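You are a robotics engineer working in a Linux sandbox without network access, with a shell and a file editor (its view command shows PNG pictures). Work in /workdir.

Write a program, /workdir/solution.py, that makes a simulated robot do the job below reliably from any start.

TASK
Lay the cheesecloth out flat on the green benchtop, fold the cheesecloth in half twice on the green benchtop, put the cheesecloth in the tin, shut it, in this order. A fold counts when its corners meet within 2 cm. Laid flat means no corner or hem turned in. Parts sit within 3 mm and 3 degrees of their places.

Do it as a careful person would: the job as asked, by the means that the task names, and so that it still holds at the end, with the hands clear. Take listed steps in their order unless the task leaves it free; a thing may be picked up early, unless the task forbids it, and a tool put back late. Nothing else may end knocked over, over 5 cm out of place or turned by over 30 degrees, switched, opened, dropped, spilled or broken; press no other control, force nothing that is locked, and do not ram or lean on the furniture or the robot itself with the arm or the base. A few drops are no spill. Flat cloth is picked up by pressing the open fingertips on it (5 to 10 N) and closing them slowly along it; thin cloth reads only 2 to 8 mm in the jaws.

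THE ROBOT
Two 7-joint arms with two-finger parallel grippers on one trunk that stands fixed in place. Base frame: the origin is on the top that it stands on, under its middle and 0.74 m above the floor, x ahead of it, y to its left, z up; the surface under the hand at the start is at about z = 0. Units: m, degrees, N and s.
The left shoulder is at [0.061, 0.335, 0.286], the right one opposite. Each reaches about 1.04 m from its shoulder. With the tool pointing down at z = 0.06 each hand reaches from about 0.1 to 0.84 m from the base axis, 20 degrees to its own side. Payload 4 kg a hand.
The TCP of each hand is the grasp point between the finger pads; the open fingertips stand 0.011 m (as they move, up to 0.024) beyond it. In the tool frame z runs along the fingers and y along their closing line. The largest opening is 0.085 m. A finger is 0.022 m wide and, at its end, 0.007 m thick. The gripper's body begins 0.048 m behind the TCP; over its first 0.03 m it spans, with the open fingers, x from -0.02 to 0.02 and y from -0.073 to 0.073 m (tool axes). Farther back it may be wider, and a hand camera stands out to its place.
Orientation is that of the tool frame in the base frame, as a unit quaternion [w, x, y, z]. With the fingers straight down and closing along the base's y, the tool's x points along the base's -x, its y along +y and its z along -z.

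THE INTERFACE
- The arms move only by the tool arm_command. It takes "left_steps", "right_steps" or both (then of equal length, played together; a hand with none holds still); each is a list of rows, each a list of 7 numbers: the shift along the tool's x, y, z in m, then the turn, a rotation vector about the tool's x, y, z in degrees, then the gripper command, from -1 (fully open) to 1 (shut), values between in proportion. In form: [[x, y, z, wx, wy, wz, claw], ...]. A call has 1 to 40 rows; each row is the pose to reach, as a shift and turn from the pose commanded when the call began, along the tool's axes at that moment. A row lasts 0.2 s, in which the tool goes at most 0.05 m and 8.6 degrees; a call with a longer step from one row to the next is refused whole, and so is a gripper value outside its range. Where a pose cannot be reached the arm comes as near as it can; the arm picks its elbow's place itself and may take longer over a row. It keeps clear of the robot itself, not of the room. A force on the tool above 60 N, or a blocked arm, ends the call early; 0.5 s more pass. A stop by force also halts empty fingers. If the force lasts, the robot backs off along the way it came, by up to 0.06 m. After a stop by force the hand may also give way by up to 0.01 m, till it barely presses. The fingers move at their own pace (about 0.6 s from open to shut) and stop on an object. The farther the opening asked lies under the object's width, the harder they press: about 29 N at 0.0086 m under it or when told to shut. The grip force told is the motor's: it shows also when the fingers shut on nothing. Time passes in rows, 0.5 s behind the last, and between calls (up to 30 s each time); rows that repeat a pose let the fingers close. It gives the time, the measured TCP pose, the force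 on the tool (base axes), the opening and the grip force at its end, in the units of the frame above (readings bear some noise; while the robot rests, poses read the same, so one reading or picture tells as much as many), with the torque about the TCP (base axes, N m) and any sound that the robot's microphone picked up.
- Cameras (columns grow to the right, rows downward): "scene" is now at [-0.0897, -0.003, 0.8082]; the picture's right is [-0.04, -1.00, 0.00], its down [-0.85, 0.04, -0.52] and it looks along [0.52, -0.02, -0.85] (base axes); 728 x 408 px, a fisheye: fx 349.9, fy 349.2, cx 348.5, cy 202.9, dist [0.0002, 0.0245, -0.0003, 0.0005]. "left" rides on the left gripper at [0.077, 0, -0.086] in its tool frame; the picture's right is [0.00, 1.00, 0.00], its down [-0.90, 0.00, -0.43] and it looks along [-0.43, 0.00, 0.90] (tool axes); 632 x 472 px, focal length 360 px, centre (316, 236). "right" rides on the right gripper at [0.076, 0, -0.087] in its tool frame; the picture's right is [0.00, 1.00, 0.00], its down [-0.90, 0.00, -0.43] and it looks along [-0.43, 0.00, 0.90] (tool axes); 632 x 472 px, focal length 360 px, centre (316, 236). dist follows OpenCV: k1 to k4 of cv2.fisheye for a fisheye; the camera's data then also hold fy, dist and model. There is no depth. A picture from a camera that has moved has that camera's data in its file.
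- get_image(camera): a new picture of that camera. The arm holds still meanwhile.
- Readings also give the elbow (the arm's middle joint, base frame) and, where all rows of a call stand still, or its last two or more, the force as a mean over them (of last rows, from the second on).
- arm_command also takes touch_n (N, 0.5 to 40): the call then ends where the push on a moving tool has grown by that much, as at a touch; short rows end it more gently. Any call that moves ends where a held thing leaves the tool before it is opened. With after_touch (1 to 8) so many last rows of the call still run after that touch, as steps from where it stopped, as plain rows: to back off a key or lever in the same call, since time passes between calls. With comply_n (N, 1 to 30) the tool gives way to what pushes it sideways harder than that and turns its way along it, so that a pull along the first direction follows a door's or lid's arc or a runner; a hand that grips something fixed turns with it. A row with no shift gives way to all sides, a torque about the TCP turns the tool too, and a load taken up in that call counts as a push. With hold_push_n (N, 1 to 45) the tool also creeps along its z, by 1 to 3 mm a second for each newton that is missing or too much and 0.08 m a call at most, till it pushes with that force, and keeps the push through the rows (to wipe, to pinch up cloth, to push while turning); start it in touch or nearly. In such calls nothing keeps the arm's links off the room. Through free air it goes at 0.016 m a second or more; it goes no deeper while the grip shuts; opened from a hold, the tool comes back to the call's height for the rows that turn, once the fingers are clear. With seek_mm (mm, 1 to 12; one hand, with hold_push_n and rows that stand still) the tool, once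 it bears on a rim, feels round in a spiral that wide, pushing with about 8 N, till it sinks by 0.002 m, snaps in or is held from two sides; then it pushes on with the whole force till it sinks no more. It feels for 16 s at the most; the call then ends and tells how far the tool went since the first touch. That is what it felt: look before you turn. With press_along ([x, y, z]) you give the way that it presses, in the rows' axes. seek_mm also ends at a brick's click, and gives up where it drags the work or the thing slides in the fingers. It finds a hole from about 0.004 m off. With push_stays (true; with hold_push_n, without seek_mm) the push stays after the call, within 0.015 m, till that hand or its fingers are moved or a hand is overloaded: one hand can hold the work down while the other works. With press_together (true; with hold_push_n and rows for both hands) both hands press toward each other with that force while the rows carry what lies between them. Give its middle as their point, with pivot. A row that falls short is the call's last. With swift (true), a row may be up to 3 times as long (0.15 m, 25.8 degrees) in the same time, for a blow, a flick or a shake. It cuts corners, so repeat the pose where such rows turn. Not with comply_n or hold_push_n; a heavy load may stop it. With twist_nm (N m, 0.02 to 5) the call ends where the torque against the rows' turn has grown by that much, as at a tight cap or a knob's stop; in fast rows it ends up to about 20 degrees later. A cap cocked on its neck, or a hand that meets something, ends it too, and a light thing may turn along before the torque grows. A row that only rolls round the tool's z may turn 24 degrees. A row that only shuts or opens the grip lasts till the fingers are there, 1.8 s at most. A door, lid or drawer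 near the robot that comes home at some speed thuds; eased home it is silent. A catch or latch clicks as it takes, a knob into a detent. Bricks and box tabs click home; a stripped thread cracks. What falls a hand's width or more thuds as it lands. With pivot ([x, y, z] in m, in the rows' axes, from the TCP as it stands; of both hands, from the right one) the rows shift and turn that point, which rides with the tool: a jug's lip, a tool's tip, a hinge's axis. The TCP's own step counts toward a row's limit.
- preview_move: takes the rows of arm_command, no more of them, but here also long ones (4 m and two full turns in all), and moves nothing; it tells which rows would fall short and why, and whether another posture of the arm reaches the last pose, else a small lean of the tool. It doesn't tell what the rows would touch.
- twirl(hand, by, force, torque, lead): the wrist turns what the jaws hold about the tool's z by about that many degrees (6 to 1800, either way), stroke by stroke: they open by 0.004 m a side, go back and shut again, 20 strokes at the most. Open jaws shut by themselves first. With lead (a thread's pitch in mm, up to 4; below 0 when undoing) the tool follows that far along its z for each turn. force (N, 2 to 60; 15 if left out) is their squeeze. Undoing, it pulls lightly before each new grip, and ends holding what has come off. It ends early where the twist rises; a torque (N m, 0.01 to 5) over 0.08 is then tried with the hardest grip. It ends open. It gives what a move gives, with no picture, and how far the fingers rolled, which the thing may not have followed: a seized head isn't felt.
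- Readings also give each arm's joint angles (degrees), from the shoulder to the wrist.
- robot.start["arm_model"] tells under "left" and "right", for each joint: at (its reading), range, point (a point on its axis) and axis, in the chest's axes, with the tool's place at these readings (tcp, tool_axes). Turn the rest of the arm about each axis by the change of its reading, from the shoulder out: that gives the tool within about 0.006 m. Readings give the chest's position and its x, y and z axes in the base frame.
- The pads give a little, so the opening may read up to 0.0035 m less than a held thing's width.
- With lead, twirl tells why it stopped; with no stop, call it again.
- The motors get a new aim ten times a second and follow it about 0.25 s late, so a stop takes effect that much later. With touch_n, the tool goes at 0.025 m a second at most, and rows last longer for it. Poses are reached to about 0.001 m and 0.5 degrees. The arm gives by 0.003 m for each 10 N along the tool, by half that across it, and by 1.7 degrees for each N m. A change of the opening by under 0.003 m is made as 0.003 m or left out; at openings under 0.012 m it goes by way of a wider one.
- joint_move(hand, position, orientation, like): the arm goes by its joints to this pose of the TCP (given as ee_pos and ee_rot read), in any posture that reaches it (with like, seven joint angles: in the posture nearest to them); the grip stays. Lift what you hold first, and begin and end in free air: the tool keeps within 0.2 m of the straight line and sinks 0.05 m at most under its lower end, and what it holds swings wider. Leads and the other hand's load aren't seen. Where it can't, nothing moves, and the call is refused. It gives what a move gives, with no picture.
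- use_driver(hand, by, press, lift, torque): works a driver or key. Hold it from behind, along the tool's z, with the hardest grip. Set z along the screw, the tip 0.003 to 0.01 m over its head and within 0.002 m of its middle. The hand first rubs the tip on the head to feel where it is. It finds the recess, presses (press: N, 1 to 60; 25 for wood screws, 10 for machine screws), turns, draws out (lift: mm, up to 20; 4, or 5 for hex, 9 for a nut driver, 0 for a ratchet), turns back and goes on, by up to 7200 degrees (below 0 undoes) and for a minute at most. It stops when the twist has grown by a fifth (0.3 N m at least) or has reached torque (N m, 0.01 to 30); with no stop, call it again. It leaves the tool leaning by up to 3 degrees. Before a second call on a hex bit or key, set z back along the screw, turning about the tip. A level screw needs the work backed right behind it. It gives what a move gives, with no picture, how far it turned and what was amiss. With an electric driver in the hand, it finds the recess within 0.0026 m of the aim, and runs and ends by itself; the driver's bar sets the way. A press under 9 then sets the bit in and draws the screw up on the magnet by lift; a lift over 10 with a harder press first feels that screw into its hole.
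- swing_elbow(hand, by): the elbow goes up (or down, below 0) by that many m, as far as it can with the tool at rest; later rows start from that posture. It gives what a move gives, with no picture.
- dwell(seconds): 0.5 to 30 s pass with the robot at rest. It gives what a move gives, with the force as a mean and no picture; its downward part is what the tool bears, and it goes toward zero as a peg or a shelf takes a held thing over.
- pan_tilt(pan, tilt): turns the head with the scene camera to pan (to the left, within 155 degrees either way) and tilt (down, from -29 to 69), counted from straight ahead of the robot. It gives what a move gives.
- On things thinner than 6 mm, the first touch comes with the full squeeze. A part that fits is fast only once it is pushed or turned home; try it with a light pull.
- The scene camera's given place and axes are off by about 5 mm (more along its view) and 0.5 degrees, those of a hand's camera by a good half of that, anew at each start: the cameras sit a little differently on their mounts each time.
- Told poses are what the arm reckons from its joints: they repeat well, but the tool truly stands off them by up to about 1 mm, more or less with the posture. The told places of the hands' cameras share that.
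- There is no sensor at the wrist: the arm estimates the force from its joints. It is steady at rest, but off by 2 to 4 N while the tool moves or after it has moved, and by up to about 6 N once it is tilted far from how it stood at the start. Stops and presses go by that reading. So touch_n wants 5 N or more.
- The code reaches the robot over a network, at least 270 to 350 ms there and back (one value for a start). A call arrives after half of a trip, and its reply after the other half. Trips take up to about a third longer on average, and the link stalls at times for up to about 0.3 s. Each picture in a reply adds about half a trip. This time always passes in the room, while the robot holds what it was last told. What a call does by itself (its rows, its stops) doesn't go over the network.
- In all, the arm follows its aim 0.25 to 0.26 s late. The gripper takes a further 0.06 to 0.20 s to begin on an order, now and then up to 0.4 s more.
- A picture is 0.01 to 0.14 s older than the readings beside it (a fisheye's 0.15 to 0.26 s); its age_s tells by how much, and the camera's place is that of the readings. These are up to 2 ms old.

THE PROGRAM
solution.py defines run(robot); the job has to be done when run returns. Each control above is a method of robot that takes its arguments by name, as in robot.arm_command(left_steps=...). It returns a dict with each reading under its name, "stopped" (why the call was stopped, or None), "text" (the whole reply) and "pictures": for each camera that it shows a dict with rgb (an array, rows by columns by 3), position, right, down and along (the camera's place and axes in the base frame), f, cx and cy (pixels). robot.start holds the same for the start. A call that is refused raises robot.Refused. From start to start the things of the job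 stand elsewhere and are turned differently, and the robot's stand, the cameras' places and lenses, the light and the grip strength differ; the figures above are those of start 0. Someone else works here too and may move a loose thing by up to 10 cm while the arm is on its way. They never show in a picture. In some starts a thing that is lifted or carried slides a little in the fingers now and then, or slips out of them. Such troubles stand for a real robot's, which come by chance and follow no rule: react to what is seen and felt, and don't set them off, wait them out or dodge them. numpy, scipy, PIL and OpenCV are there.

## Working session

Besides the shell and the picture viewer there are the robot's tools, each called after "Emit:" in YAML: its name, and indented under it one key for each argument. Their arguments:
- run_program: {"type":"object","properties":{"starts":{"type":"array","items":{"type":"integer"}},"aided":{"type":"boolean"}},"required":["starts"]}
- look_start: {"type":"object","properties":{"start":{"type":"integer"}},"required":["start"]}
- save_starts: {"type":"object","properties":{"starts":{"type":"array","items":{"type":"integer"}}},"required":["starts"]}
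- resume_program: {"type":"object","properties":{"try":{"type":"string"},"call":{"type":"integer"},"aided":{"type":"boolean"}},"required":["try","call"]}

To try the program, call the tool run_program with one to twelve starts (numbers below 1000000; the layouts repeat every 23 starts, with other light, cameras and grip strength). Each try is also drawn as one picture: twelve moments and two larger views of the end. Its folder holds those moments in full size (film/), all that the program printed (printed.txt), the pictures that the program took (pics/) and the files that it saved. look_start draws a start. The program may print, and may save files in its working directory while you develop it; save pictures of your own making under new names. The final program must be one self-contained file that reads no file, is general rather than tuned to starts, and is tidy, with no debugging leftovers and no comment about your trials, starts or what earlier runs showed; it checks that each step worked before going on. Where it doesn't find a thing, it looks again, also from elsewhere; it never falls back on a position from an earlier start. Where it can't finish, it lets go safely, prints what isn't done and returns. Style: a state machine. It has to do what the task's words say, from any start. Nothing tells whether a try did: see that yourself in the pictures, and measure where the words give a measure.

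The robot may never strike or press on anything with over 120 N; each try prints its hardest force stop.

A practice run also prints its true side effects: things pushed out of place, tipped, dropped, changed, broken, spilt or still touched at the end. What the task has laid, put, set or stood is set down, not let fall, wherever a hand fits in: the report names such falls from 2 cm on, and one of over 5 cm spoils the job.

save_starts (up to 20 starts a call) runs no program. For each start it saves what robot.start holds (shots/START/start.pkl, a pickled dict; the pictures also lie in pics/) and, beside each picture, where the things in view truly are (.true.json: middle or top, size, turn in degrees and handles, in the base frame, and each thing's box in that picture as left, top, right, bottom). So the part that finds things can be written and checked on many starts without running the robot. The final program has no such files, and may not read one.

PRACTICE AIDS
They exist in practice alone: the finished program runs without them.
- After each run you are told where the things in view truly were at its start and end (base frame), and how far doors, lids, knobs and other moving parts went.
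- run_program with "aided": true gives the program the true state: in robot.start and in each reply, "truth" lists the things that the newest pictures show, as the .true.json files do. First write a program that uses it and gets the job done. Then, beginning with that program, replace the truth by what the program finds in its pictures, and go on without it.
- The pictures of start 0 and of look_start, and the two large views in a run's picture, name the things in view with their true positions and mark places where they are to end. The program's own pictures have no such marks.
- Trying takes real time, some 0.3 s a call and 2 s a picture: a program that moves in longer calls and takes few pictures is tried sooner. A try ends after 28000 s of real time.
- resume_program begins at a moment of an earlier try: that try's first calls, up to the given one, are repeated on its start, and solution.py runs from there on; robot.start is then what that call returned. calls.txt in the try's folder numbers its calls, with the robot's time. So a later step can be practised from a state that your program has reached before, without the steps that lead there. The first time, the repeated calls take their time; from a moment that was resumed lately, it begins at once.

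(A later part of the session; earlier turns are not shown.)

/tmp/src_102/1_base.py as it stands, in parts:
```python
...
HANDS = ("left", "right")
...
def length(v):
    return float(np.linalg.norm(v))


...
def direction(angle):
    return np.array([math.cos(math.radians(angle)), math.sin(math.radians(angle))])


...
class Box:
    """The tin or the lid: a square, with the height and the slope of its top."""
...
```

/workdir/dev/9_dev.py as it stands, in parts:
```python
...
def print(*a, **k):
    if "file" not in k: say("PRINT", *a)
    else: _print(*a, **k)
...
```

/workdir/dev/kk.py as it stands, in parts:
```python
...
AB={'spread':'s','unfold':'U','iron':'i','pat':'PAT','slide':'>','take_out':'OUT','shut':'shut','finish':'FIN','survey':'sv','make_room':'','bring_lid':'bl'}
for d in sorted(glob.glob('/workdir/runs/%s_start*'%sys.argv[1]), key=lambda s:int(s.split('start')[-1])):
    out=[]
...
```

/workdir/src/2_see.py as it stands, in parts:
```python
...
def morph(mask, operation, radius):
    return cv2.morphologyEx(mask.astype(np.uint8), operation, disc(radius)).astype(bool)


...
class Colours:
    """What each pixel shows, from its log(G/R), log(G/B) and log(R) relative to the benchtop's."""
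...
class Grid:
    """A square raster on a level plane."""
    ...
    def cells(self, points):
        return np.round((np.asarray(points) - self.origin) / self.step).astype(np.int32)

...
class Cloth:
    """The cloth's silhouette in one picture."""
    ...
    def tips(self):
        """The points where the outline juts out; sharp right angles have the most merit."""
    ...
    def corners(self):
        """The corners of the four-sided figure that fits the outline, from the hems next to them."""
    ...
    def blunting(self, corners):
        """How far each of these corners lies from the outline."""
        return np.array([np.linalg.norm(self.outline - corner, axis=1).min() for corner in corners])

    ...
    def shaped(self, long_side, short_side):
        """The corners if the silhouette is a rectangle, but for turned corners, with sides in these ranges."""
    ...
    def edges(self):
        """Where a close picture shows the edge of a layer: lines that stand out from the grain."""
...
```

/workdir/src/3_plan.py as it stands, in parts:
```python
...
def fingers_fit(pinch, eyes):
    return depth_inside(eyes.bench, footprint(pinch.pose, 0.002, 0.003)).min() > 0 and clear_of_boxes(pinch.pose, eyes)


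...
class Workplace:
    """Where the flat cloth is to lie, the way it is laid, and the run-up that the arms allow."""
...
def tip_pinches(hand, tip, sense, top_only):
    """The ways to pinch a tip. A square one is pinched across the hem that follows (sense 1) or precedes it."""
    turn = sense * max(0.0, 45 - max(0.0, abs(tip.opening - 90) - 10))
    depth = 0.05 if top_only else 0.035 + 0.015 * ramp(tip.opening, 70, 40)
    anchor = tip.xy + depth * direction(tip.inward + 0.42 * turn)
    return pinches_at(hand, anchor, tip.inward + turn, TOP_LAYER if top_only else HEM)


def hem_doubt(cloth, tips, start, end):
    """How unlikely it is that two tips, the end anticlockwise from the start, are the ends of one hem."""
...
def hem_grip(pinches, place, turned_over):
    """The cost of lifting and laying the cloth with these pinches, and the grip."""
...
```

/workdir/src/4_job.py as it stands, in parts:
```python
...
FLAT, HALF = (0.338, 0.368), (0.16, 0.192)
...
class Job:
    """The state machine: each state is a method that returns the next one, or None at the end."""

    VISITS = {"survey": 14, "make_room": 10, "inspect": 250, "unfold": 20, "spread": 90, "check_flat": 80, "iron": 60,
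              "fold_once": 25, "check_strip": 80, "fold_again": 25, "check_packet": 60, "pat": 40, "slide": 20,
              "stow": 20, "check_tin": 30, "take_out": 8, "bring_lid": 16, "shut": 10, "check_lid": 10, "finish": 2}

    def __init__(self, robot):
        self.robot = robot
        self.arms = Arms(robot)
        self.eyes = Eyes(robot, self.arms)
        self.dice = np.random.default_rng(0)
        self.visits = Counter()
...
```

View /tmp/m1.png

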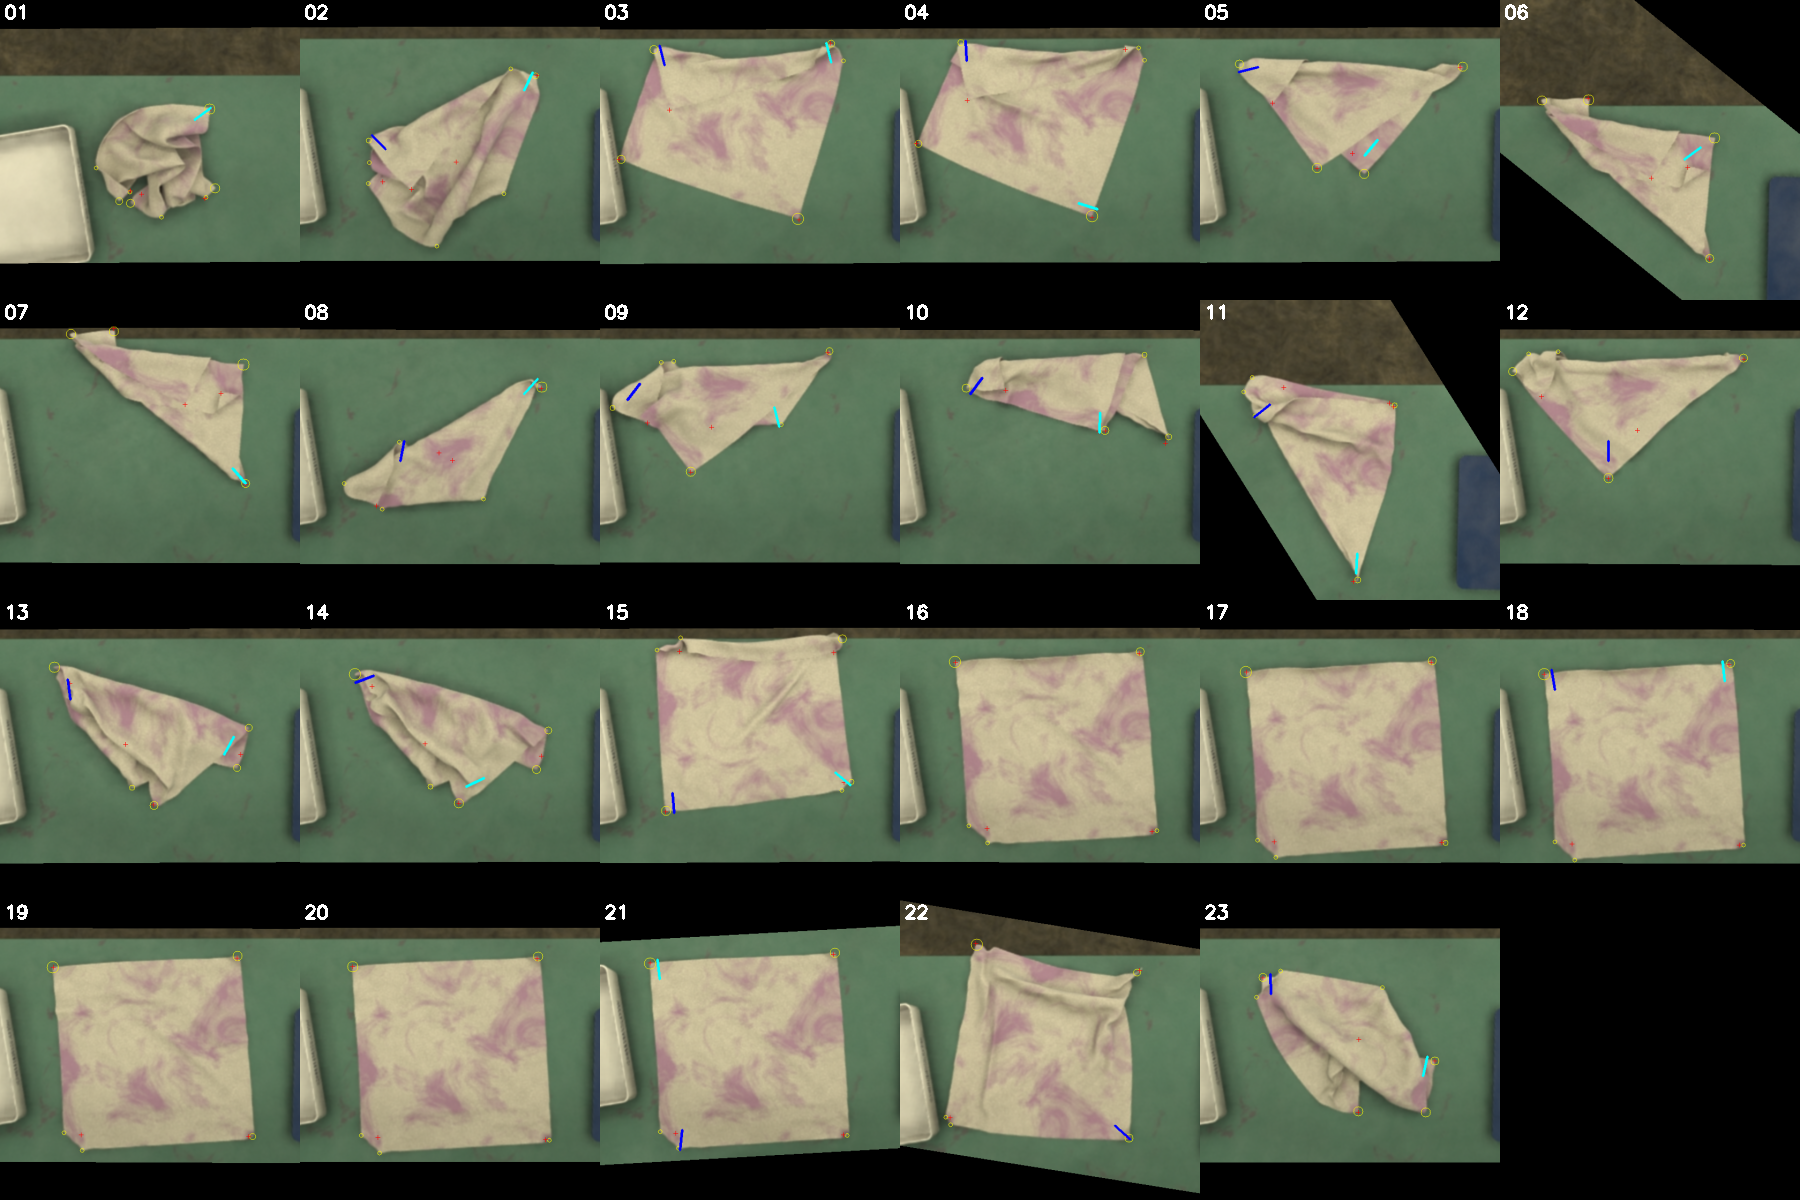

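View /tmp/m2.png

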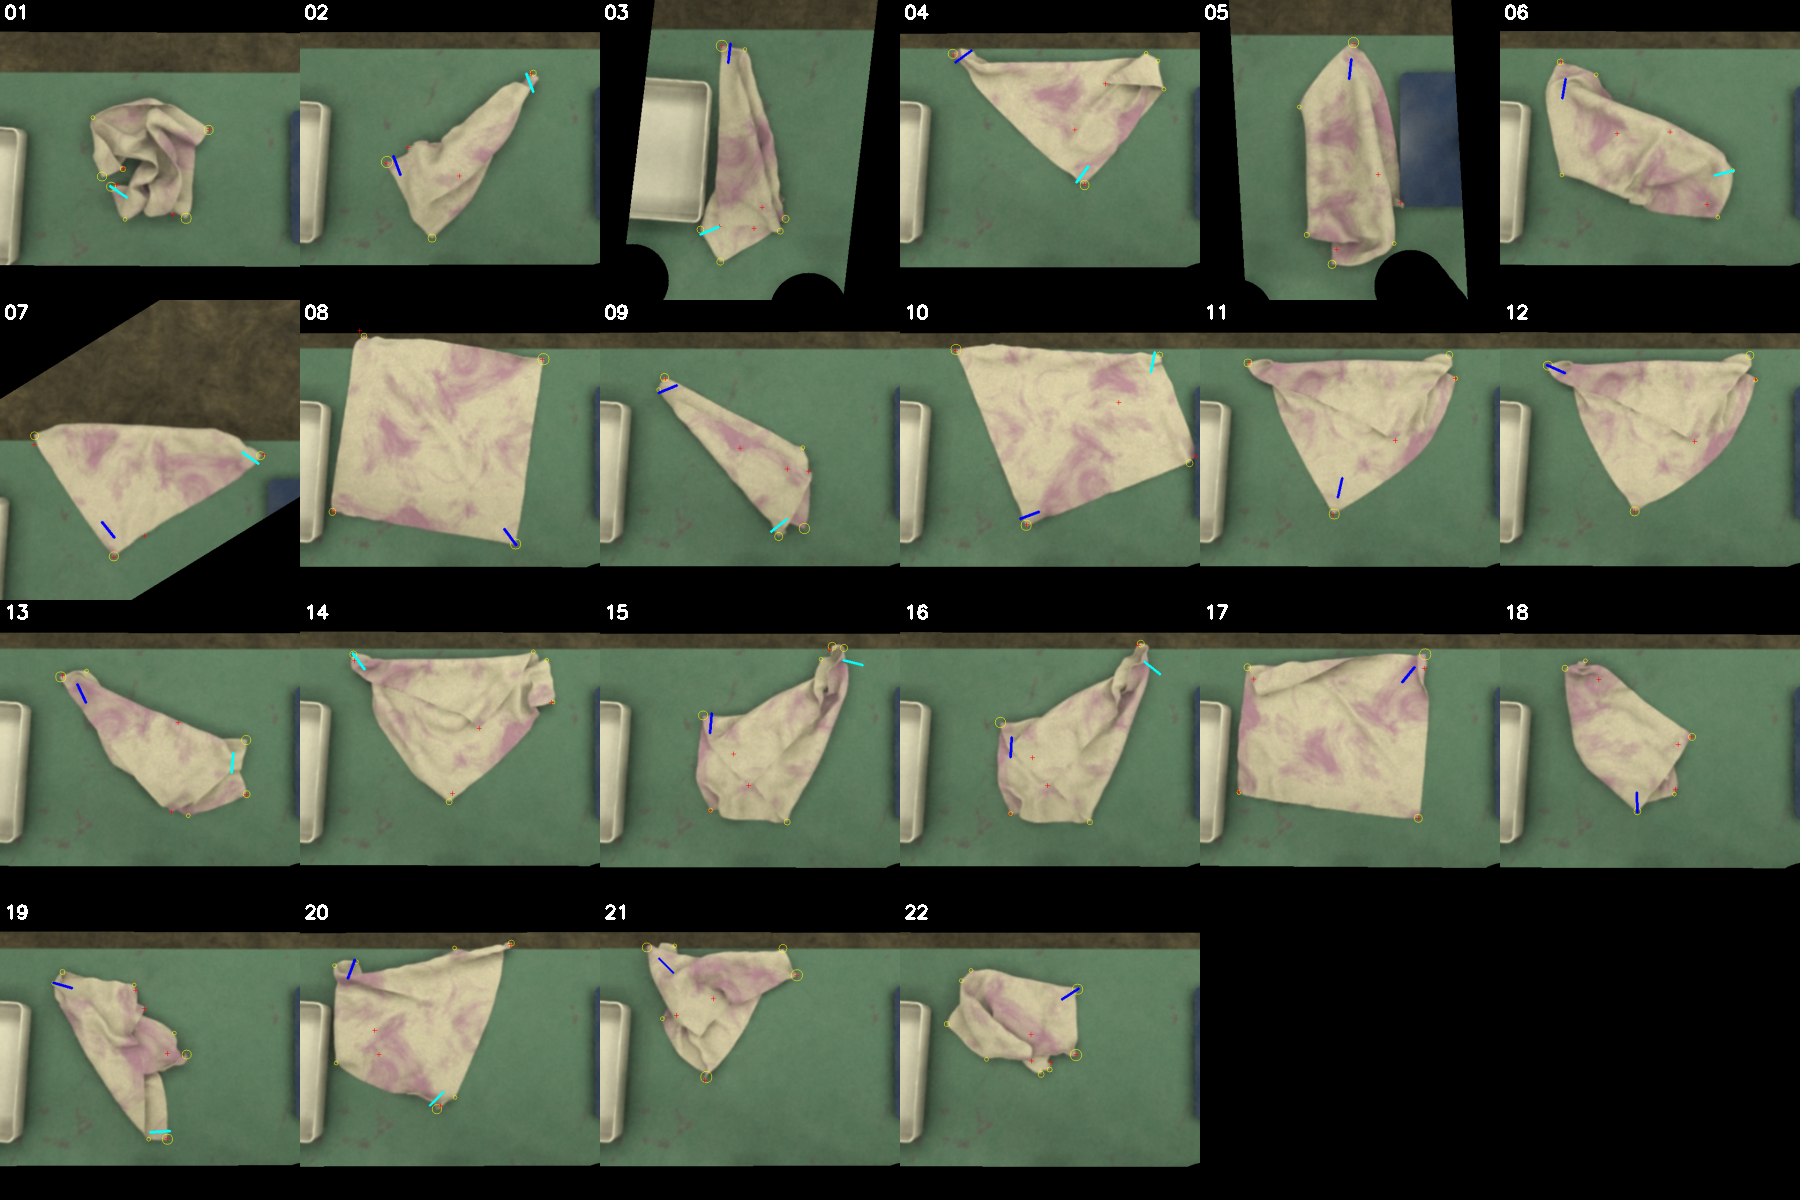

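```bash
cd /workdir; cat > dev/why.py <<'EOF'
import sys,pickle,glob,numpy as np,time
src=''.join(open(f).read() for f in sorted(glob.glob('/workdir/src/[1-4]_*.py'))); exec(src)
class E: pass
def load(run,k):
    d=pickle.load(open('/workdir/runs/%s/c%02d.pkl'%(run,k),'rb')); e=E(); e.bench=d['bench']; e.tin=Box(**d['tin']); e.lid=Box(**d['lid'])
    n=len(d['valid']); g=Grid(d['origin']+n*d['step']/2,n*d['step']/2,d['step']); g.origin=d['origin']; g.points=g.points[:n,:n]
    c=Cloth(g,Colours(np.float32(d['values']),d['valid']),g.cells(d['outline'])); return c,e,Workplace(**d['place']),d['truth']
if __name__=='__main__':
  for a in sys.argv[1:]:
    run,k=a.split(':'); c,e,place,t=load(run,int(k)); tips=c.tips()[:8]; print(a,'area %.3f'%c.area,place,'far edge',e.bench[:,0].max())
    for i,tp in enumerate(tips): print('  tip',i,np.round(tp.xy,3),'merit %.2f open %d'%(tp.merit,tp.opening),'true %d'%(1000*np.linalg.norm(np.array(t['own_corners'])[:,:2]-tp.xy,axis=1).min()))
    for doubt,f,s in sorted((hem_doubt(c,tips,tips[a],tips[b]),a,b) for a,b in itertools.permutations(range(len(tips)),2))[:4]:
        for over in (True,False):
            l,r=((f,1),(s,-1)) if over else ((s,-1),(f,1)); out=[]
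            pl=tip_pinches('left',tips[l[0]],l[1],False); pr=tip_pinches('right',tips[r[0]],r[1],False)
            for pair in itertools.product(pl,pr):
                out.append('%.2f'%hem_grip(dict(zip(HANDS,pair)),place,over)[0])
            print('   pair',f,s,'doubt %.2f'%doubt,'over' if over else 'unturned','L',[('%.2f'%p.cost,int(fingers_fit(p,e))) for p in pl],'R',[('%.2f'%p.cost,int(fingers_fit(p,e))) for p in pr],out)
EOF
python3 dev/why.py 104_start373:3 104_start373:4 104_start373:18 104_start373:22 104_start375:8 104_start375:10 104_start375:17 2>&1 | sed 's/np.float64//g' | cut -c1-200
```

```text
104_start373:3 area 0.095 Workplace(centre=array([ 0.37, -0.06]), yaw=0.0, run_up=0.43) far edge 0.5800049709641925
  tip 0 [ 0.242 -0.152] merit 0.89 open 93 true 3
  tip 1 [0.558 0.118] merit 0.58 open 107 true 117
  tip 2 [0.351 0.18 ] merit 0.50 open 109 true 4
  tip 3 [ 0.568 -0.211] merit 0.41 open 121 true 1
  tip 4 [ 0.537 -0.235] merit -0.49 open 145 true 39
   pair 2 0 doubt 0.61 over L [('0.00', 0), ('0.00', 0)] R [('0.52', 1), ('0.07', 1)] ['inf', '0.11', 'inf', 'inf']
   pair 2 0 doubt 0.61 unturned L [('0.00', 1), ('0.31', 1)] R [('0.00', 0)] ['inf', 'inf']
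   pair 0 3 doubt 0.70 over L [('0.00', 1), ('0.00', 1)] R [('0.00', 1), ('0.00', 1)] ['inf', 'inf', 'inf', 'inf']
   pair 0 3 doubt 0.70 unturned L [('1.31', 1), ('1.31', 1)] R [('0.07', 1), ('0.07', 1)] ['inf', 'inf', 'inf', 'inf']
   pair 3 1 doubt 1.02 over L [('0.22', 1), ('0.56', 1)] R [('0.00', 1), ('0.00', 1)] ['inf', 'inf', 'inf', 'inf']
   pair 3 1 doubt 1.02 unturned L [('0.00', 1), ('0.00', 1)] R [('0.00', 1), ('0.00', 1)] ['inf', '0.09', 'inf', 'inf']
   pair 1 2 doubt 1.10 over L [('0.89', 1), ('0.00', 1)] R [('0.00', 0), ('0.00', 0)] ['inf', 'inf', 'inf', 'inf']
   pair 1 2 doubt 1.10 unturned L [('0.71', 0), ('0.00', 0)] R [('0.00', 1), ('0.00', 1)] ['inf', 'inf', 'inf', 'inf']
104_start373:4 area 0.093 Workplace(centre=array([ 0.37, -0.06]), yaw=0.0, run_up=0.43) far edge 0.5800049709641925
  tip 0 [ 0.246 -0.138] merit 0.88 open 94 true 2
  tip 1 [0.382 0.185] merit 0.48 open 107 true 3
  tip 2 [0.569 0.106] merit 0.36 open 118 true 108
  tip 3 [ 0.56  -0.226] merit 0.12 open 129 true 25
  tip 4 [ 0.537 -0.237] merit -0.15 open 138 true 41
   pair 1 0 doubt 0.67 over L [('0.00', 0), ('0.00', 0)] R [('0.76', 1), ('0.00', 1)] ['inf', '0.11', 'inf', 'inf']
   pair 1 0 doubt 0.67 unturned L [('0.00', 1), ('0.07', 1)] R [('0.00', 0)] ['inf', 'inf']
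   pair 0 3 doubt 1.00 over L [('0.00', 1), ('0.00', 1)] R [('0.62', 1), ('0.00', 1)] ['inf', 'inf', 'inf', 'inf']
   pair 0 3 doubt 1.00 unturned L [('1.55', 1), ('1.55', 1)] R [('0.06', 1), ('0.06', 1)] ['inf', 'inf', 'inf', 'inf']
   pair 0 4 doubt 1.27 over L [('0.00', 1), ('0.00', 1)] R [('0.00', 1), ('1.02', 1)] ['inf', 'inf', 'inf', 'inf']
   pair 0 4 doubt 1.27 unturned L [('0.30', 1), ('0.30', 1)] R [('0.06', 1), ('0.06', 1)] ['inf', 'inf', 'inf', 'inf']
   pair 2 1 doubt 1.39 over L [('0.00', 1)] R [('0.00', 0), ('0.00', 0)] ['inf', 'inf']
   pair 2 1 doubt 1.39 unturned L [('0.00', 0)] R [('0.00', 1), ('0.00', 1)] ['inf', 'inf']
104_start373:18 area 0.123 Workplace(centre=array([ 0.37, -0.06]), yaw=0.0, run_up=0.43) far edge 0.5800049709641925
  tip 0 [0.511 0.137] merit 0.91 open 95 true 0
  tip 1 [ 0.531 -0.21 ] merit 0.59 open 105 true 2
  tip 2 [ 0.195 -0.237] merit 0.05 open 120 true 10
  tip 3 [0.165 0.081] merit -0.09 open 135 true 29
  tip 4 [0.198 0.117] merit -0.32 open 142 true 31
   pair 1 0 doubt 0.50 over L [('0.15', 1), ('0.31', 1)] R [('0.00', 1), ('0.00', 1)] ['inf', 'inf', 'inf', 'inf']
   pair 1 0 doubt 0.50 unturned L [('0.00', 1), ('0.00', 1)] R [('0.00', 1), ('0.00', 1)] ['inf', '0.10', 'inf', 'inf']
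   pair 0 3 doubt 1.17 over L [('0.44', 1), ('0.00', 1)] R [('0.00', 1)] ['inf', 'inf']
   pair 0 3 doubt 1.17 unturned L [('0.07', 1), ('0.10', 1)] R [('0.00', 1), ('0.18', 1)] ['inf', 'inf', 'inf', 'inf']
   pair 2 1 doubt 1.37 over L [('0.22', 1), ('0.00', 1)] R [('0.00', 1)] ['inf', 'inf']
   pair 2 1 doubt 1.37 unturned L [('0.30', 1), ('0.30', 1)] R [('0.44', 1), ('1.04', 1)] ['inf', 'inf', 'inf', 'inf']
   pair 0 4 doubt 1.41 over L [('0.44', 1), ('0.00', 1)] R [('0.00', 1), ('0.00', 1)] ['inf', 'inf', 'inf', 'inf']
   pair 0 4 doubt 1.41 unturned L [('0.22', 1), ('0.22', 1)] R [('0.00', 1), ('0.18', 1)] ['inf', 'inf', 'inf', 'inf']
104_start373:22 area 0.105 Workplace(centre=array([ 0.37, -0.06]), yaw=0.0, run_up=0.43) far edge 0.5800049709641925
  tip 0 [0.598 0.1  ] merit 0.93 open 89 true 3
  tip 1 [ 0.546 -0.2  ] merit 0.52 open 56 true 6
  tip 2 [ 0.237 -0.183] merit 0.47 open 108 true 1
  tip 3 [0.263 0.149] merit -0.07 open 130 true 12
  tip 4 [0.278 0.158] merit -0.12 open 132 true 8
   pair 1 0 doubt 0.55 over L [('0.72', 1), ('0.72', 1)] R [('0.68', 0), ('0.00', 0)] ['inf', 'inf', 'inf', 'inf']
   pair 1 0 doubt 0.55 unturned L [('0.00', 0), ('0.00', 0)] R [('0.26', 1), ('0.00', 1)] ['inf', '0.32', 'inf', 'inf']
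   pair 2 1 doubt 1.02 over L [('0.00', 1), ('0.00', 1)] R [('0.00', 1)] ['inf', 'inf']
   pair 2 1 doubt 1.02 unturned L [('0.20', 1), ('0.20', 1)] R [('0.15', 1), ('0.44', 1)] ['inf', 'inf', 'inf', 'inf']
   pair 0 3 doubt 1.14 over L [('0.00', 0)] R [('0.00', 0), ('0.45', 0)] ['inf', 'inf']
   pair 0 3 doubt 1.14 unturned L [('0.00', 0), ('0.00', 0)] R [('0.07', 0), ('0.07', 0)] ['inf', 'inf', 'inf', 'inf']
   pair 0 4 doubt 1.19 over L [('0.00', 0)] R [('0.00', 0), ('0.00', 0)] ['inf', 'inf']
   pair 0 4 doubt 1.19 unturned L [('0.17', 0), ('0.00', 0)] R [('0.07', 0), ('0.07', 0)] ['inf', 'inf', 'inf', 'inf']
104_start375:8 area 0.123 Workplace(centre=array([ 0.34, -0.04]), yaw=0.0, run_up=0.4) far edge 0.5313465621652883
  tip 0 [ 0.508 -0.216] merit 0.96 open 93 true 2
  tip 1 [ 0.164 -0.163] merit 0.82 open 96 true 1
  tip 2 [0.223 0.178] merit 0.48 open 114 true 1
  tip 3 [0.551 0.12 ] merit 0.35 open 134 true 13
   pair 1 0 doubt 0.22 over L [('0.00', 1), ('0.00', 1)] R [('0.00', 1), ('0.56', 1)] ['inf', 'inf', 'inf', 'inf']
   pair 1 0 doubt 0.22 unturned L [('0.23', 1), ('0.07', 1)] R [('0.30', 1), ('0.47', 1)] ['inf', 'inf', 'inf', 'inf']
   pair 0 3 doubt 0.69 over L [('0.15', 1), ('0.15', 1)] R [('0.00', 0), ('0.00', 0)] ['inf', 'inf', 'inf', 'inf']
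   pair 0 3 doubt 0.69 unturned L [('0.00', 0), ('0.00', 0)] R [('0.00', 1), ('0.00', 1)] ['inf', '0.09', 'inf', 'inf']
   pair 2 1 doubt 0.69 over L [('0.22', 0), ('0.23', 0)] R [('1.06', 1), ('0.22', 1)] ['inf', '0.57', 'inf', 'inf']
   pair 2 1 doubt 0.69 unturned L [('0.00', 1), ('0.82', 1)] R [('0.00', 0)] ['inf', 'inf']
   pair 3 2 doubt 1.17 over L [('0.00', 0), ('0.29', 0)] R [('0.00', 0), ('0.00', 0)] ['inf', 'inf', 'inf', 'inf']
   pair 3 2 doubt 1.17 unturned L [('0.39', 0), ('0.22', 0)] R [('0.00', 0), ('0.00', 0)] ['inf', 'inf', 'inf', 'inf']
104_start375:10 area 0.100 Workplace(centre=array([ 0.34, -0.04]), yaw=0.0, run_up=0.4) far edge 0.5313465621652883
  tip 0 [0.527 0.134] merit 0.84 open 82 true 2
  tip 1 [0.199 0.003] merit 0.67 open 98 true 1
  tip 2 [ 0.316 -0.302] merit 0.47 open 113 true 16
  tip 3 [ 0.516 -0.246] merit 0.32 open 115 true 116
   pair 0 1 doubt 0.49 over L [('0.28', 1), ('0.00', 1)] R [('0.00', 1), ('0.06', 1)] ['inf', 'inf', 'inf', 'inf']
   pair 0 1 doubt 0.49 unturned L [('0.00', 1), ('0.00', 1)] R [('0.00', 1), ('0.39', 1)] ['inf', 'inf', 'inf', 'inf']
   pair 1 2 doubt 0.86 over L [('0.00', 1)] R [('0.15', 0), ('0.15', 0)] ['inf', '0.17']
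   pair 1 2 doubt 0.86 unturned L [('0.00', 0)] R [('0.00', 1), ('0.00', 1)] ['inf', 'inf']
   pair 3 0 doubt 1.25 over L [('0.22', 1), ('0.22', 1)] R [('0.00', 0), ('0.00', 0)] ['inf', 'inf', 'inf', 'inf']
   pair 3 0 doubt 1.25 unturned L [('0.00', 0), ('0.00', 0)] R [('0.00', 1), ('0.00', 1)] ['inf', '0.05', 'inf', 'inf']
   pair 2 3 doubt 1.47 over L [('0.07', 0), ('0.07', 0)] R [('0.00', 1)] ['inf', 'inf']
   pair 2 3 doubt 1.47 unturned L [('0.95', 1), ('0.95', 1)] R [('0.07', 0), ('1.19', 0)] ['inf', 'inf', 'inf', 'inf']
104_start375:17 area 0.097 Workplace(centre=array([ 0.34, -0.04]), yaw=0.0, run_up=0.4) far edge 0.5313465621652883
  tip 0 [ 0.517 -0.182] merit 0.83 open 91 true 25
  tip 1 [ 0.212 -0.168] merit 0.54 open 104 true 0
  tip 2 [0.495 0.151] merit 0.44 open 112 true 25
  tip 3 [0.26  0.167] merit 0.08 open 119 true 2
   pair 1 0 doubt 0.63 over L [('0.00', 1), ('0.00', 1)] R [('0.00', 1), ('0.96', 1)] ['inf', 'inf', 'inf', 'inf']
   pair 1 0 doubt 0.63 unturned L [('0.04', 1), ('0.04', 1)] R [('0.22', 1), ('0.39', 1)] ['inf', 'inf', 'inf', 'inf']
   pair 0 2 doubt 0.73 over L [('0.00', 1), ('0.16', 1)] R [('0.00', 1), ('0.00', 1)] ['inf', 'inf', 'inf', 'inf']
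   pair 0 2 doubt 0.73 unturned L [('0.00', 1), ('0.00', 1)] R [('0.00', 1), ('0.00', 1)] ['inf', '0.13', 'inf', 'inf']
   pair 3 1 doubt 1.38 over L [('0.15', 0), ('0.15', 0)] R [('0.61', 1), ('0.15', 1)] ['inf', '0.23', 'inf', 'inf']
   pair 3 1 doubt 1.38 unturned L [('0.00', 1), ('0.83', 1)] R [('0.00', 0)] ['inf', 'inf']
   pair 2 3 doubt 1.53 over L [('1.19', 1), ('0.00', 1)] R [('0.00', 0), ('0.00', 0)] ['inf', 'inf', 'inf', 'inf']
   pair 2 3 doubt 1.53 unturned L [('0.07', 0), ('0.07', 0)] R [('0.00', 1), ('0.00', 1)] ['inf', 'inf', 'inf', 'inf']
```

```bash
cd /workdir; grep -n "CREASE =\|KEEL\|PACKET =" /tmp/src_09*/*.py /tmp/src_102/*.py; grep -n "CREASE =" runs/096_start333/*.py runs/087_start1/*.py 2>/dev/null; ls runs/096_start333 | head -30 | tr '\n' ' '; python3 dev/st.py 104 | cut -c1-150
```

```text
/tmp/src_102/3_plan.py:35:CREASE = Grip(0.028, 0.008, 6.0, 0.0, 10)
c01.pkl c02.pkl c03.pkl c04.pkl c05.pkl calls.txt film film.png k077.pkl k080.pkl k094.pkl k107.pkl log.txt pics printed.txt solution.py v01_cloth.png v02_cloth.png v03_cloth.png v04_cloth.png v05_cloth.png v06_tin.png 379 left lean [-1.0, 7.0] ops ['0.0348', '0.0072', '0.0036', '0.0036', '0.004', '0.03']
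   before    (   0   0  1) (  -1   2  2) (   9   5  7) (  -1   2 20) K19/11
   HELD      (   0   0  5) (   1   1  7) (   9   0 14) (  -5  -1 24) K19/15
   RELEASED  (   0   0  5) (   1   1  7) (  10   0 13) (  -4  -1 24) K19/15
379 left lean [-1.0, 7.0] ops ['0.0348', '0.0052', '0.004', '0.004', '0.0044', '0.03']
   before    (   0   0  1) (   7  -3  1) (   8   0  3) (  18  -1  3) K18/18
   HELD      (   0   0  8) (   2   0  6) (  -8   0 11) (   1   0 10) K12/11
   RELEASED  (   0   0  8) (   2   0  6) (  -8   0 10) (   1   0 10) K11/11
382 left lean [2.0, 7.0] ops ['0.0348', '0.0032', '0.0024', '0.0024', '0.0028', '0.0296']
   before    (   0   0  1) (   2  -3  1) (  -1 -13  1) (  -6  -3 11) K14/13
   HELD      (   0   0  7) (   1  -1  5) (   0  -8  5) ( -36   8 16) K43/41
   RELEASED  (   0   0  6) (   1  -1  5) (   0  -8  5) ( -36   9 17) K43/41
383 left lean [3.0, 7.0] ops ['0.0348', '0.0072', '0.0045', '0.0045', '0.0045', '0.0303']
   before    (   0   0  1) (   4  -2  1) (  11   3  3) (   3   3  7) K12/12
   HELD      (   0   0  5) (   3  -2  5) (   5  -1 10) ( -10  -5 11) K17/17
   RELEASED  (   0   0  5) (   4  -3  5) (   5  -1 10) (  -9  -5 11) K15/15
384 left lean [2.0, 7.0] ops ['0.0348', '0.002', '0.002', '0.002', '0.002', '0.0299']
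   before    (   0   0  1) (   2   3  4) (   2   2 13) (  -7   7 18) K20/11
   HELD      (   0   0  5) (   0   1 10) (   0  -3 21) ( -38  15 24) K45/42
   RELEASED  (   0   0  5) (   0   2 10) (   0  -3 20) ( -38  15 24) K45/42
385 left lean [2.0, 7.0] ops ['0.0345', '0.0029', '0.0029', '0.0029', '0.0029', '0.0296']
   before    (   0   0  1) (   0  -2  1) (   0 -10  1) (  -9   0 16) K19/13
   HELD      (   0   0  9) (   1   1  6) (   2  -3  5) ( -17   8 17) K26/23
   RELEASED  (   0   0  9) (   0   1  6) (   1  -3  5) ( -17   8 17) K25/22
385 left lean [2.0, 7.0] ops ['0.0345', '0.0041', '0.0023', '0.0023', '0.0023', '0.0304']
   before    (   0   0  1) (   9   6  1) (  13   5  5) (   3  10 12) K15/14
   HELD      (   0   0  6) (   1   6  7) (   1   5 10) ( -21  16 11) K27/26
   RELEASED  (   0   0  6) (   1   7  7) (   0   7 10) ( -21  17 12) K28/28
389 left lean [15.0, -7.0] ops ['0.0345', '0.0027', '0.0027', '0.0027', '0.0027', '0.03']
   before    (   0   0  1) (  -2   0  2) (  -3  -1  7) (  -5   6  8) K11/9
   HELD      (   0   0  5) (  -3   1  7) ( -18   6 13) ( -10   8 10) K21/19
   RELEASED  (   0   0  5) (  -3   1  7) ( -18   6 13) (  -9   8 10) K21/19
389 left lean [15.0, -7.0] ops ['0.0348', '0.0088', '0.0065', '0.0065', '0.0075', '0.0305']
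   before    (   0   0  1) (   3   0  6) (   9   7  9) (   0   7  9) K14/12
   HELD      (   0   0  6) (   2   0 13) (   4   6 16) ( -15  12 12) K21/21
   RELEASED  (   0   0  6) (   2   0 13) (   3   5 16) ( -15  12 12) K22/22
389 left lean [15.0, -7.0] ops ['0.034', '0.0027', '0.0025', '0.0025', '0.0025', '0.0305']
   before    (   0   0  1) (   0  -3  3) (   2   0 13) (  -5  -1 20) K19/8
   HELD      (   0   0  5) (   0  -2  7) (  -1   0 18) ( -20   3 23) K27/21
   RELEASED  (   0   0  5) (   0  -2  7) (   0   0 17) ( -20   3 23) K27/21
```

```bash
cd /workdir; for s in 384 389 379; do echo == $s; awk '/STATE stow/{p=1} /STATE (check_tin|slide)/{p=0} p' runs/104_start$s/log.txt | grep -E "PINCH|rows" | cut -c1-170 | head -10; done; echo; awk '/STATE stow/{p=1} /STATE (check_tin|slide)/{p=0} p' runs/096_start333/log.txt | grep -E "PINCH|rows" | cut -c1-170 | head
```

```text
== 384
  PINCH [('left', [0.362, 0.064], -104, -194, [2.0, 7.0], 0.0, False)]
    #102 t=262.6 rows=13   ('l', [0.367, 0.084, 0.153], [2.0, 0.0, -0.0], 0.0343, [27, 22, -8]) ('r', [0.405, -0.491, 0.243], [0.0, 1.0, 0.0], 0.0851, [-24, 14, 1])
    #103 t=263.8 rows=2   ('l', [0.367, 0.085, 0.089], [2.0, 1.0, -1.0], 0.0343, [26, 29, -9]) ('r', [0.404, -0.491, 0.245], [0.0, 1.0, 1.0], 0.0851, [-25, 14, 1])
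    #104 t=267.0 rows=2 {'touch_n': 14}  ('l', [0.367, 0.083, 0.028], [1.0, 1.0, -1.0], 0.0343, [27, 37, -8])
    #105 t=268.8 rows=5 {'hold_push_n': 10}  ('l', [0.367, 0.083, 0.025], [-1.0, 4.0, 9.0], 0.0348, [28, 38, -8])
    #106 t=271.9 rows=9 {'hold_push_n': 10}  ('l', [0.366, 0.073, 0.025], [2.0, 5.0, 6.0], 0.002, [3, 44, -29])
    #107 t=273.2 rows=3   ('l', [0.363, 0.064, 0.044], [-0.0, 1.0, 0.0], 0.002, [39, 36, -2])
    #108 t=277.8 rows=19   ('l', [0.422, 0.301, 0.054], [2.0, -0.0, 0.0], 0.002, [2, 32, -3])
    #109 t=281.0 rows=12   ('l', [0.456, 0.43, 0.036], [0.0, 1.0, 0.0], 0.002, [-18, 38, -5])
    #110 t=283.6 rows=7   ('l', [0.46, 0.441, 0.096], [0.0, 1.0, -1.0], 0.0299, [-20, 31, -6])
== 389
  PINCH [('left', [0.204, 0.199], -140, -230, [15.0, -7.0], 0.22, False)]
    #116 t=308.3 rows=15   ('l', [0.223, 0.207, 0.152], [-0.0, 0.0, 0.0], 0.034, [35, 13, 2]) ('r', [0.404, -0.491, 0.244], [-2.0, -3.0, -1.0], 0.0853, [-24, 14, 2])
    #117 t=309.6 rows=2   ('l', [0.223, 0.207, 0.088], [-1.0, -1.0, 1.0], 0.034, [34, 23, 2]) ('r', [0.404, -0.491, 0.244], [-2.0, -3.0, -2.0], 0.0853, [-24, 14, 2])
    #118 t=312.9 rows=2 {'touch_n': 14}  ('l', [0.224, 0.207, 0.028], [-1.0, 1.0, 1.0], 0.034, [33, 34, 0])
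    #119 t=314.7 rows=5 {'hold_push_n': 10}  ('l', [0.224, 0.207, 0.027], [0.0, 2.0, 11.0], 0.0345, [33, 34, 0])
    #120 t=317.4 rows=9 {'hold_push_n': 10}  ('l', [0.216, 0.2, 0.029], [2.0, 1.0, 10.0], 0.0027, [13, 39, -10])
    #121 t=318.8 rows=3   ('l', [0.208, 0.194, 0.048], [-1.0, 1.0, 0.0], 0.0027, [48, 30, 5])
    #122 t=322.7 rows=15   ('l', [0.328, 0.307, 0.054], [-0.0, 0.0, -0.0], 0.0027, [7, 26, 2])
    #123 t=325.9 rows=12   ('l', [0.428, 0.392, 0.037], [0.0, -1.0, 1.0], 0.0027, [-10, 35, 0])
    #124 t=328.4 rows=7   ('l', [0.438, 0.4, 0.095], [0.0, -0.0, -2.0], 0.03, [-10, 28, 1])
== 379
  PINCH [('left', [0.422, 0.125], -84, -174, [-1.0, 7.0], 0.0, False)]
    #112 t=281.9 rows=13   ('l', [0.42, 0.145, 0.153], [1.0, -0.0, 1.0], 0.0344, [27, 22, 6]) ('r', [0.405, -0.491, 0.244], [-1.0, -0.0, 1.0], 0.0852, [0, 15, 31])
    #113 t=283.1 rows=2   ('l', [0.42, 0.145, 0.089], [1.0, -1.0, 0.0], 0.034, [24, 29, 3]) ('r', [0.405, -0.49, 0.244], [-1.0, -0.0, 0.0], 0.0852, [0, 14, 31])
    #114 t=286.4 rows=2 {'touch_n': 14}  ('l', [0.42, 0.145, 0.028], [0.0, -1.0, 1.0], 0.0344, [22, 37, 0])
    #115 t=288.2 rows=5 {'hold_push_n': 10}  ('l', [0.42, 0.144, 0.026], [-1.0, 2.0, 10.0], 0.0348, [22, 38, 0])
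    #116 t=290.8 rows=9 {'hold_push_n': 10}  ('l', [0.422, 0.135, 0.026], [1.0, 5.0, 7.0], 0.0072, [-6, 42, -25])
    #117 t=292.8 rows=3   ('l', [0.422, 0.124, 0.044], [-0.0, -1.0, 0.0], 0.0036, [34, 37, 8])
    #118 t=297.5 rows=19   ('l', [0.396, 0.365, 0.055], [-0.0, -2.0, 0.0], 0.0036, [-2, 30, 6])
    #119 t=300.7 rows=12   ('l', [0.382, 0.496, 0.038], [-1.0, -2.0, 5.0], 0.004, [-26, 34, 2])
    #120 t=304.2 rows=7   ('l', [0.38, 0.509, 0.092], [-1.0, -1.0, -1.0], 0.03, [-27, 27, 3])

  PINCH [('left', [0.277, -0.132], 45, -225, [-2.0, -2.0], 0.0, False)]
    #101 t=272.9 rows=4   ('l', [0.251, -0.158, 0.155], [3.0, 2.0, -1.0], 0.0708, [78, 38, 12]) ('r', [0.404, -0.491, 0.244], [1.0, -1.0, -0.0], 0.0853, [-24, 14, 1])
    #102 t=274.3 rows=2   ('l', [0.251, -0.157, 0.088], [-0.0, 2.0, -1.0], 0.0708, [77, 43, 13]) ('r', [0.405, -0.49, 0.244], [0.0, -2.0, -1.0], 0.0853, [-24, 14, 1])
    #103 t=277.5 rows=2 {'touch_n': 14}  ('l', [0.251, -0.158, 0.03], [0.0, 3.0, -2.0], 0.0708, [77, 48, 12])
    #104 t=279.2 rows=4 {'hold_push_n': 12}  ('l', [0.251, -0.158, 0.017], [-3.0, 5.0, 12.0], 0.0725, [77, 50, 11])
    #105 t=281.0 rows=5 {'hold_push_n': 12}  ('l', [0.276, -0.138, 0.026], [-1.0, 1.0, 15.0], 0.0044, [73, 47, 11])
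    #106 t=282.1 rows=1   ('l', [0.276, -0.132, 0.035], [2.0, 3.0, -2.0], 0.004, [73, 46, 11])
    #108 t=291.5 rows=40   ('l', [0.483, 0.473, 0.307], [3.0, 2.0, -1.0], 0.004, [0, 20, 27])
    #109 t=293.4 rows=5   ('l', [0.461, 0.513, 0.307], [1.0, 2.0, -5.0], 0.004, [-5, 19, 28])
    #110 t=299.3 rows=25   ('l', [0.353, 0.38, 0.038], [1.0, 2.0, -1.0], 0.004, [0, 30, 14])
```

```bash
cd /workdir; cat > dev/ir.py <<'EOF'
exec(open('/workdir/dev/why.py').read().split("if __name__")[0])
ims=[]
for run in sys.argv[1].split(','):
  for d in sorted(glob.glob('/workdir/runs/%s_start*'%run)):
    L=open(d+'/log.txt').read().split('\n'); n=0; prev=None; name=d.split('/')[-1]
    for l in L:
        if l.startswith('  SHAPE'): n+=1
        if l.startswith('STATE'):
            s=l.split()[1]
            if s=='iron' and prev=='check_flat' and last!='iron':
                try: c,e,place,t=load(name,n); c2,_,_,t2=load(name,n+1)
                except Exception as x: continue
                q=c.shaped(FLAT,FLAT); 
                if q is None: continue
                q2=c2.corners(); b=c.blunting(q); b2=c2.blunting(q2); T=np.array(t['own_corners'])
                for k in np.flatnonzero(b>0.0095):
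                    j=np.linalg.norm(q2-q[k],axis=1).argmin(); tr=T[np.linalg.norm(T[:,:2]-q[k],axis=1).argmin()]
                    ed=c.edges()&morph(c.mask,cv2.MORPH_ERODE,5); ne=(np.linalg.norm(c.grid.points[ed]-q[k],axis=1)<0.03+2*b[k]).sum()
                    side='near' if (q[k]-c.centre)@direction(place.yaw)<0 else 'far '
                    print('%-13s %2d %s blunt %2d -> %2d  z %2d  off %2d edges %4d'%(name,n,side,1000*b[k],1000*b2[j],1000*tr[2],1000*length(tr[:2]-q[k]),ne))
            if s in('iron','spread','fold_once'): last=s
            prev=s
EOF
python3 dev/ir.py 087,088,096,101,104 | sort -k3,3 -k9,9n
```

```text
096_start325  25 far  blunt 14 -> 14  z  1  off 34 edges  196
096_start326   6 far  blunt 25 -> 25  z  1  off 55 edges   90
104_start390  14 far  blunt 15 -> 15  z  1  off 23 edges   27
096_start336  23 far  blunt 11 ->  4  z 11  off 20 edges  131
104_start388  13 far  blunt 13 ->  9  z 15  off 18 edges  358
096_start325  25 far  blunt  9 ->  5  z 16  off 17 edges  192
101_start366   9 far  blunt 13 ->  6  z 16  off 13 edges  207
101_start366  13 far  blunt 15 ->  6  z 17  off 17 edges  246
096_start325  21 far  blunt 12 -> 13  z 19  off 26 edges  226
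104_start383   3 far  blunt 12 -> 11  z 19  off 26 edges  292
096_start327   5 far  blunt 10 ->  2  z 24  off 20 edges  412
104_start390  17 far  blunt  9 ->  9  z 24  off 14 edges  545
096_start324  17 near blunt 30 -> 31  z  1  off 38 edges   12
096_start324  20 near blunt 30 -> 28  z  1  off 38 edges    3
096_start325  21 near blunt 11 ->  9  z  1  off 26 edges   24
096_start328  16 near blunt 16 -> 12  z  1  off 24 edges   51
101_start354   3 near blunt 12 ->  2  z  1  off 21 edges   53
101_start366   5 near blunt 16 -> 15  z  1  off 29 edges   27
101_start366   9 near blunt 16 -> 12  z  1  off 30 edges   30
101_start366  13 near blunt 13 -> 14  z  1  off 25 edges   17
104_start373  16 near blunt 25 -> 24  z  1  off 45 edges   85
104_start373  19 near blunt 22 -> 21  z  1  off 43 edges   21
104_start374  12 near blunt  9 ->  2  z  1  off  6 edges  130
104_start379  24 near blunt 17 -> 15  z  1  off 32 edges   53
104_start388  10 near blunt 23 -> 21  z  1  off 42 edges   39
104_start388  15 near blunt 14 ->  3  z  1  off 14 edges   57
104_start388  17 near blunt 18 -> 21  z  1  off 19 edges   18
104_start390  11 near blunt 20 -> 25  z  1  off 24 edges   38
104_start390  20 near blunt 14 ->  6  z  1  off 30 edges   69
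096_start327  18 near blunt 21 -> 18  z  2  off 43 edges   20
104_start379  12 near blunt 22 -> 25  z  3  off 46 edges   31
096_start328  12 near blunt 22 -> 24  z  9  off 44 edges  109
104_start390  14 near blunt 10 ->  4  z 11  off 13 edges   61
104_start390  17 near blunt 13 ->  9  z 11  off 25 edges  113
101_start354   5 near blunt 14 ->  5  z 13  off 26 edges  255
104_start382  11 near blunt 11 ->  4  z 13  off 19 edges   99
104_start379  15 near blunt 21 ->  6  z 16  off 42 edges  504
096_start325  25 near blunt 11 -> 11  z 17  off 28 edges  203
104_start382  23 near blunt 13 ->  0  z 19  off 19 edges  443
096_start327   5 near blunt 16 ->  3  z 20  off 23 edges  162
101_start349   3 near blunt 13 ->  2  z 26  off 30 edges  315
096_start326   8 near blunt 29 ->  2  z 29  off 38 edges  464
101_start347   4 near blunt 14 ->  3  z 33  off 28 edges  179
```

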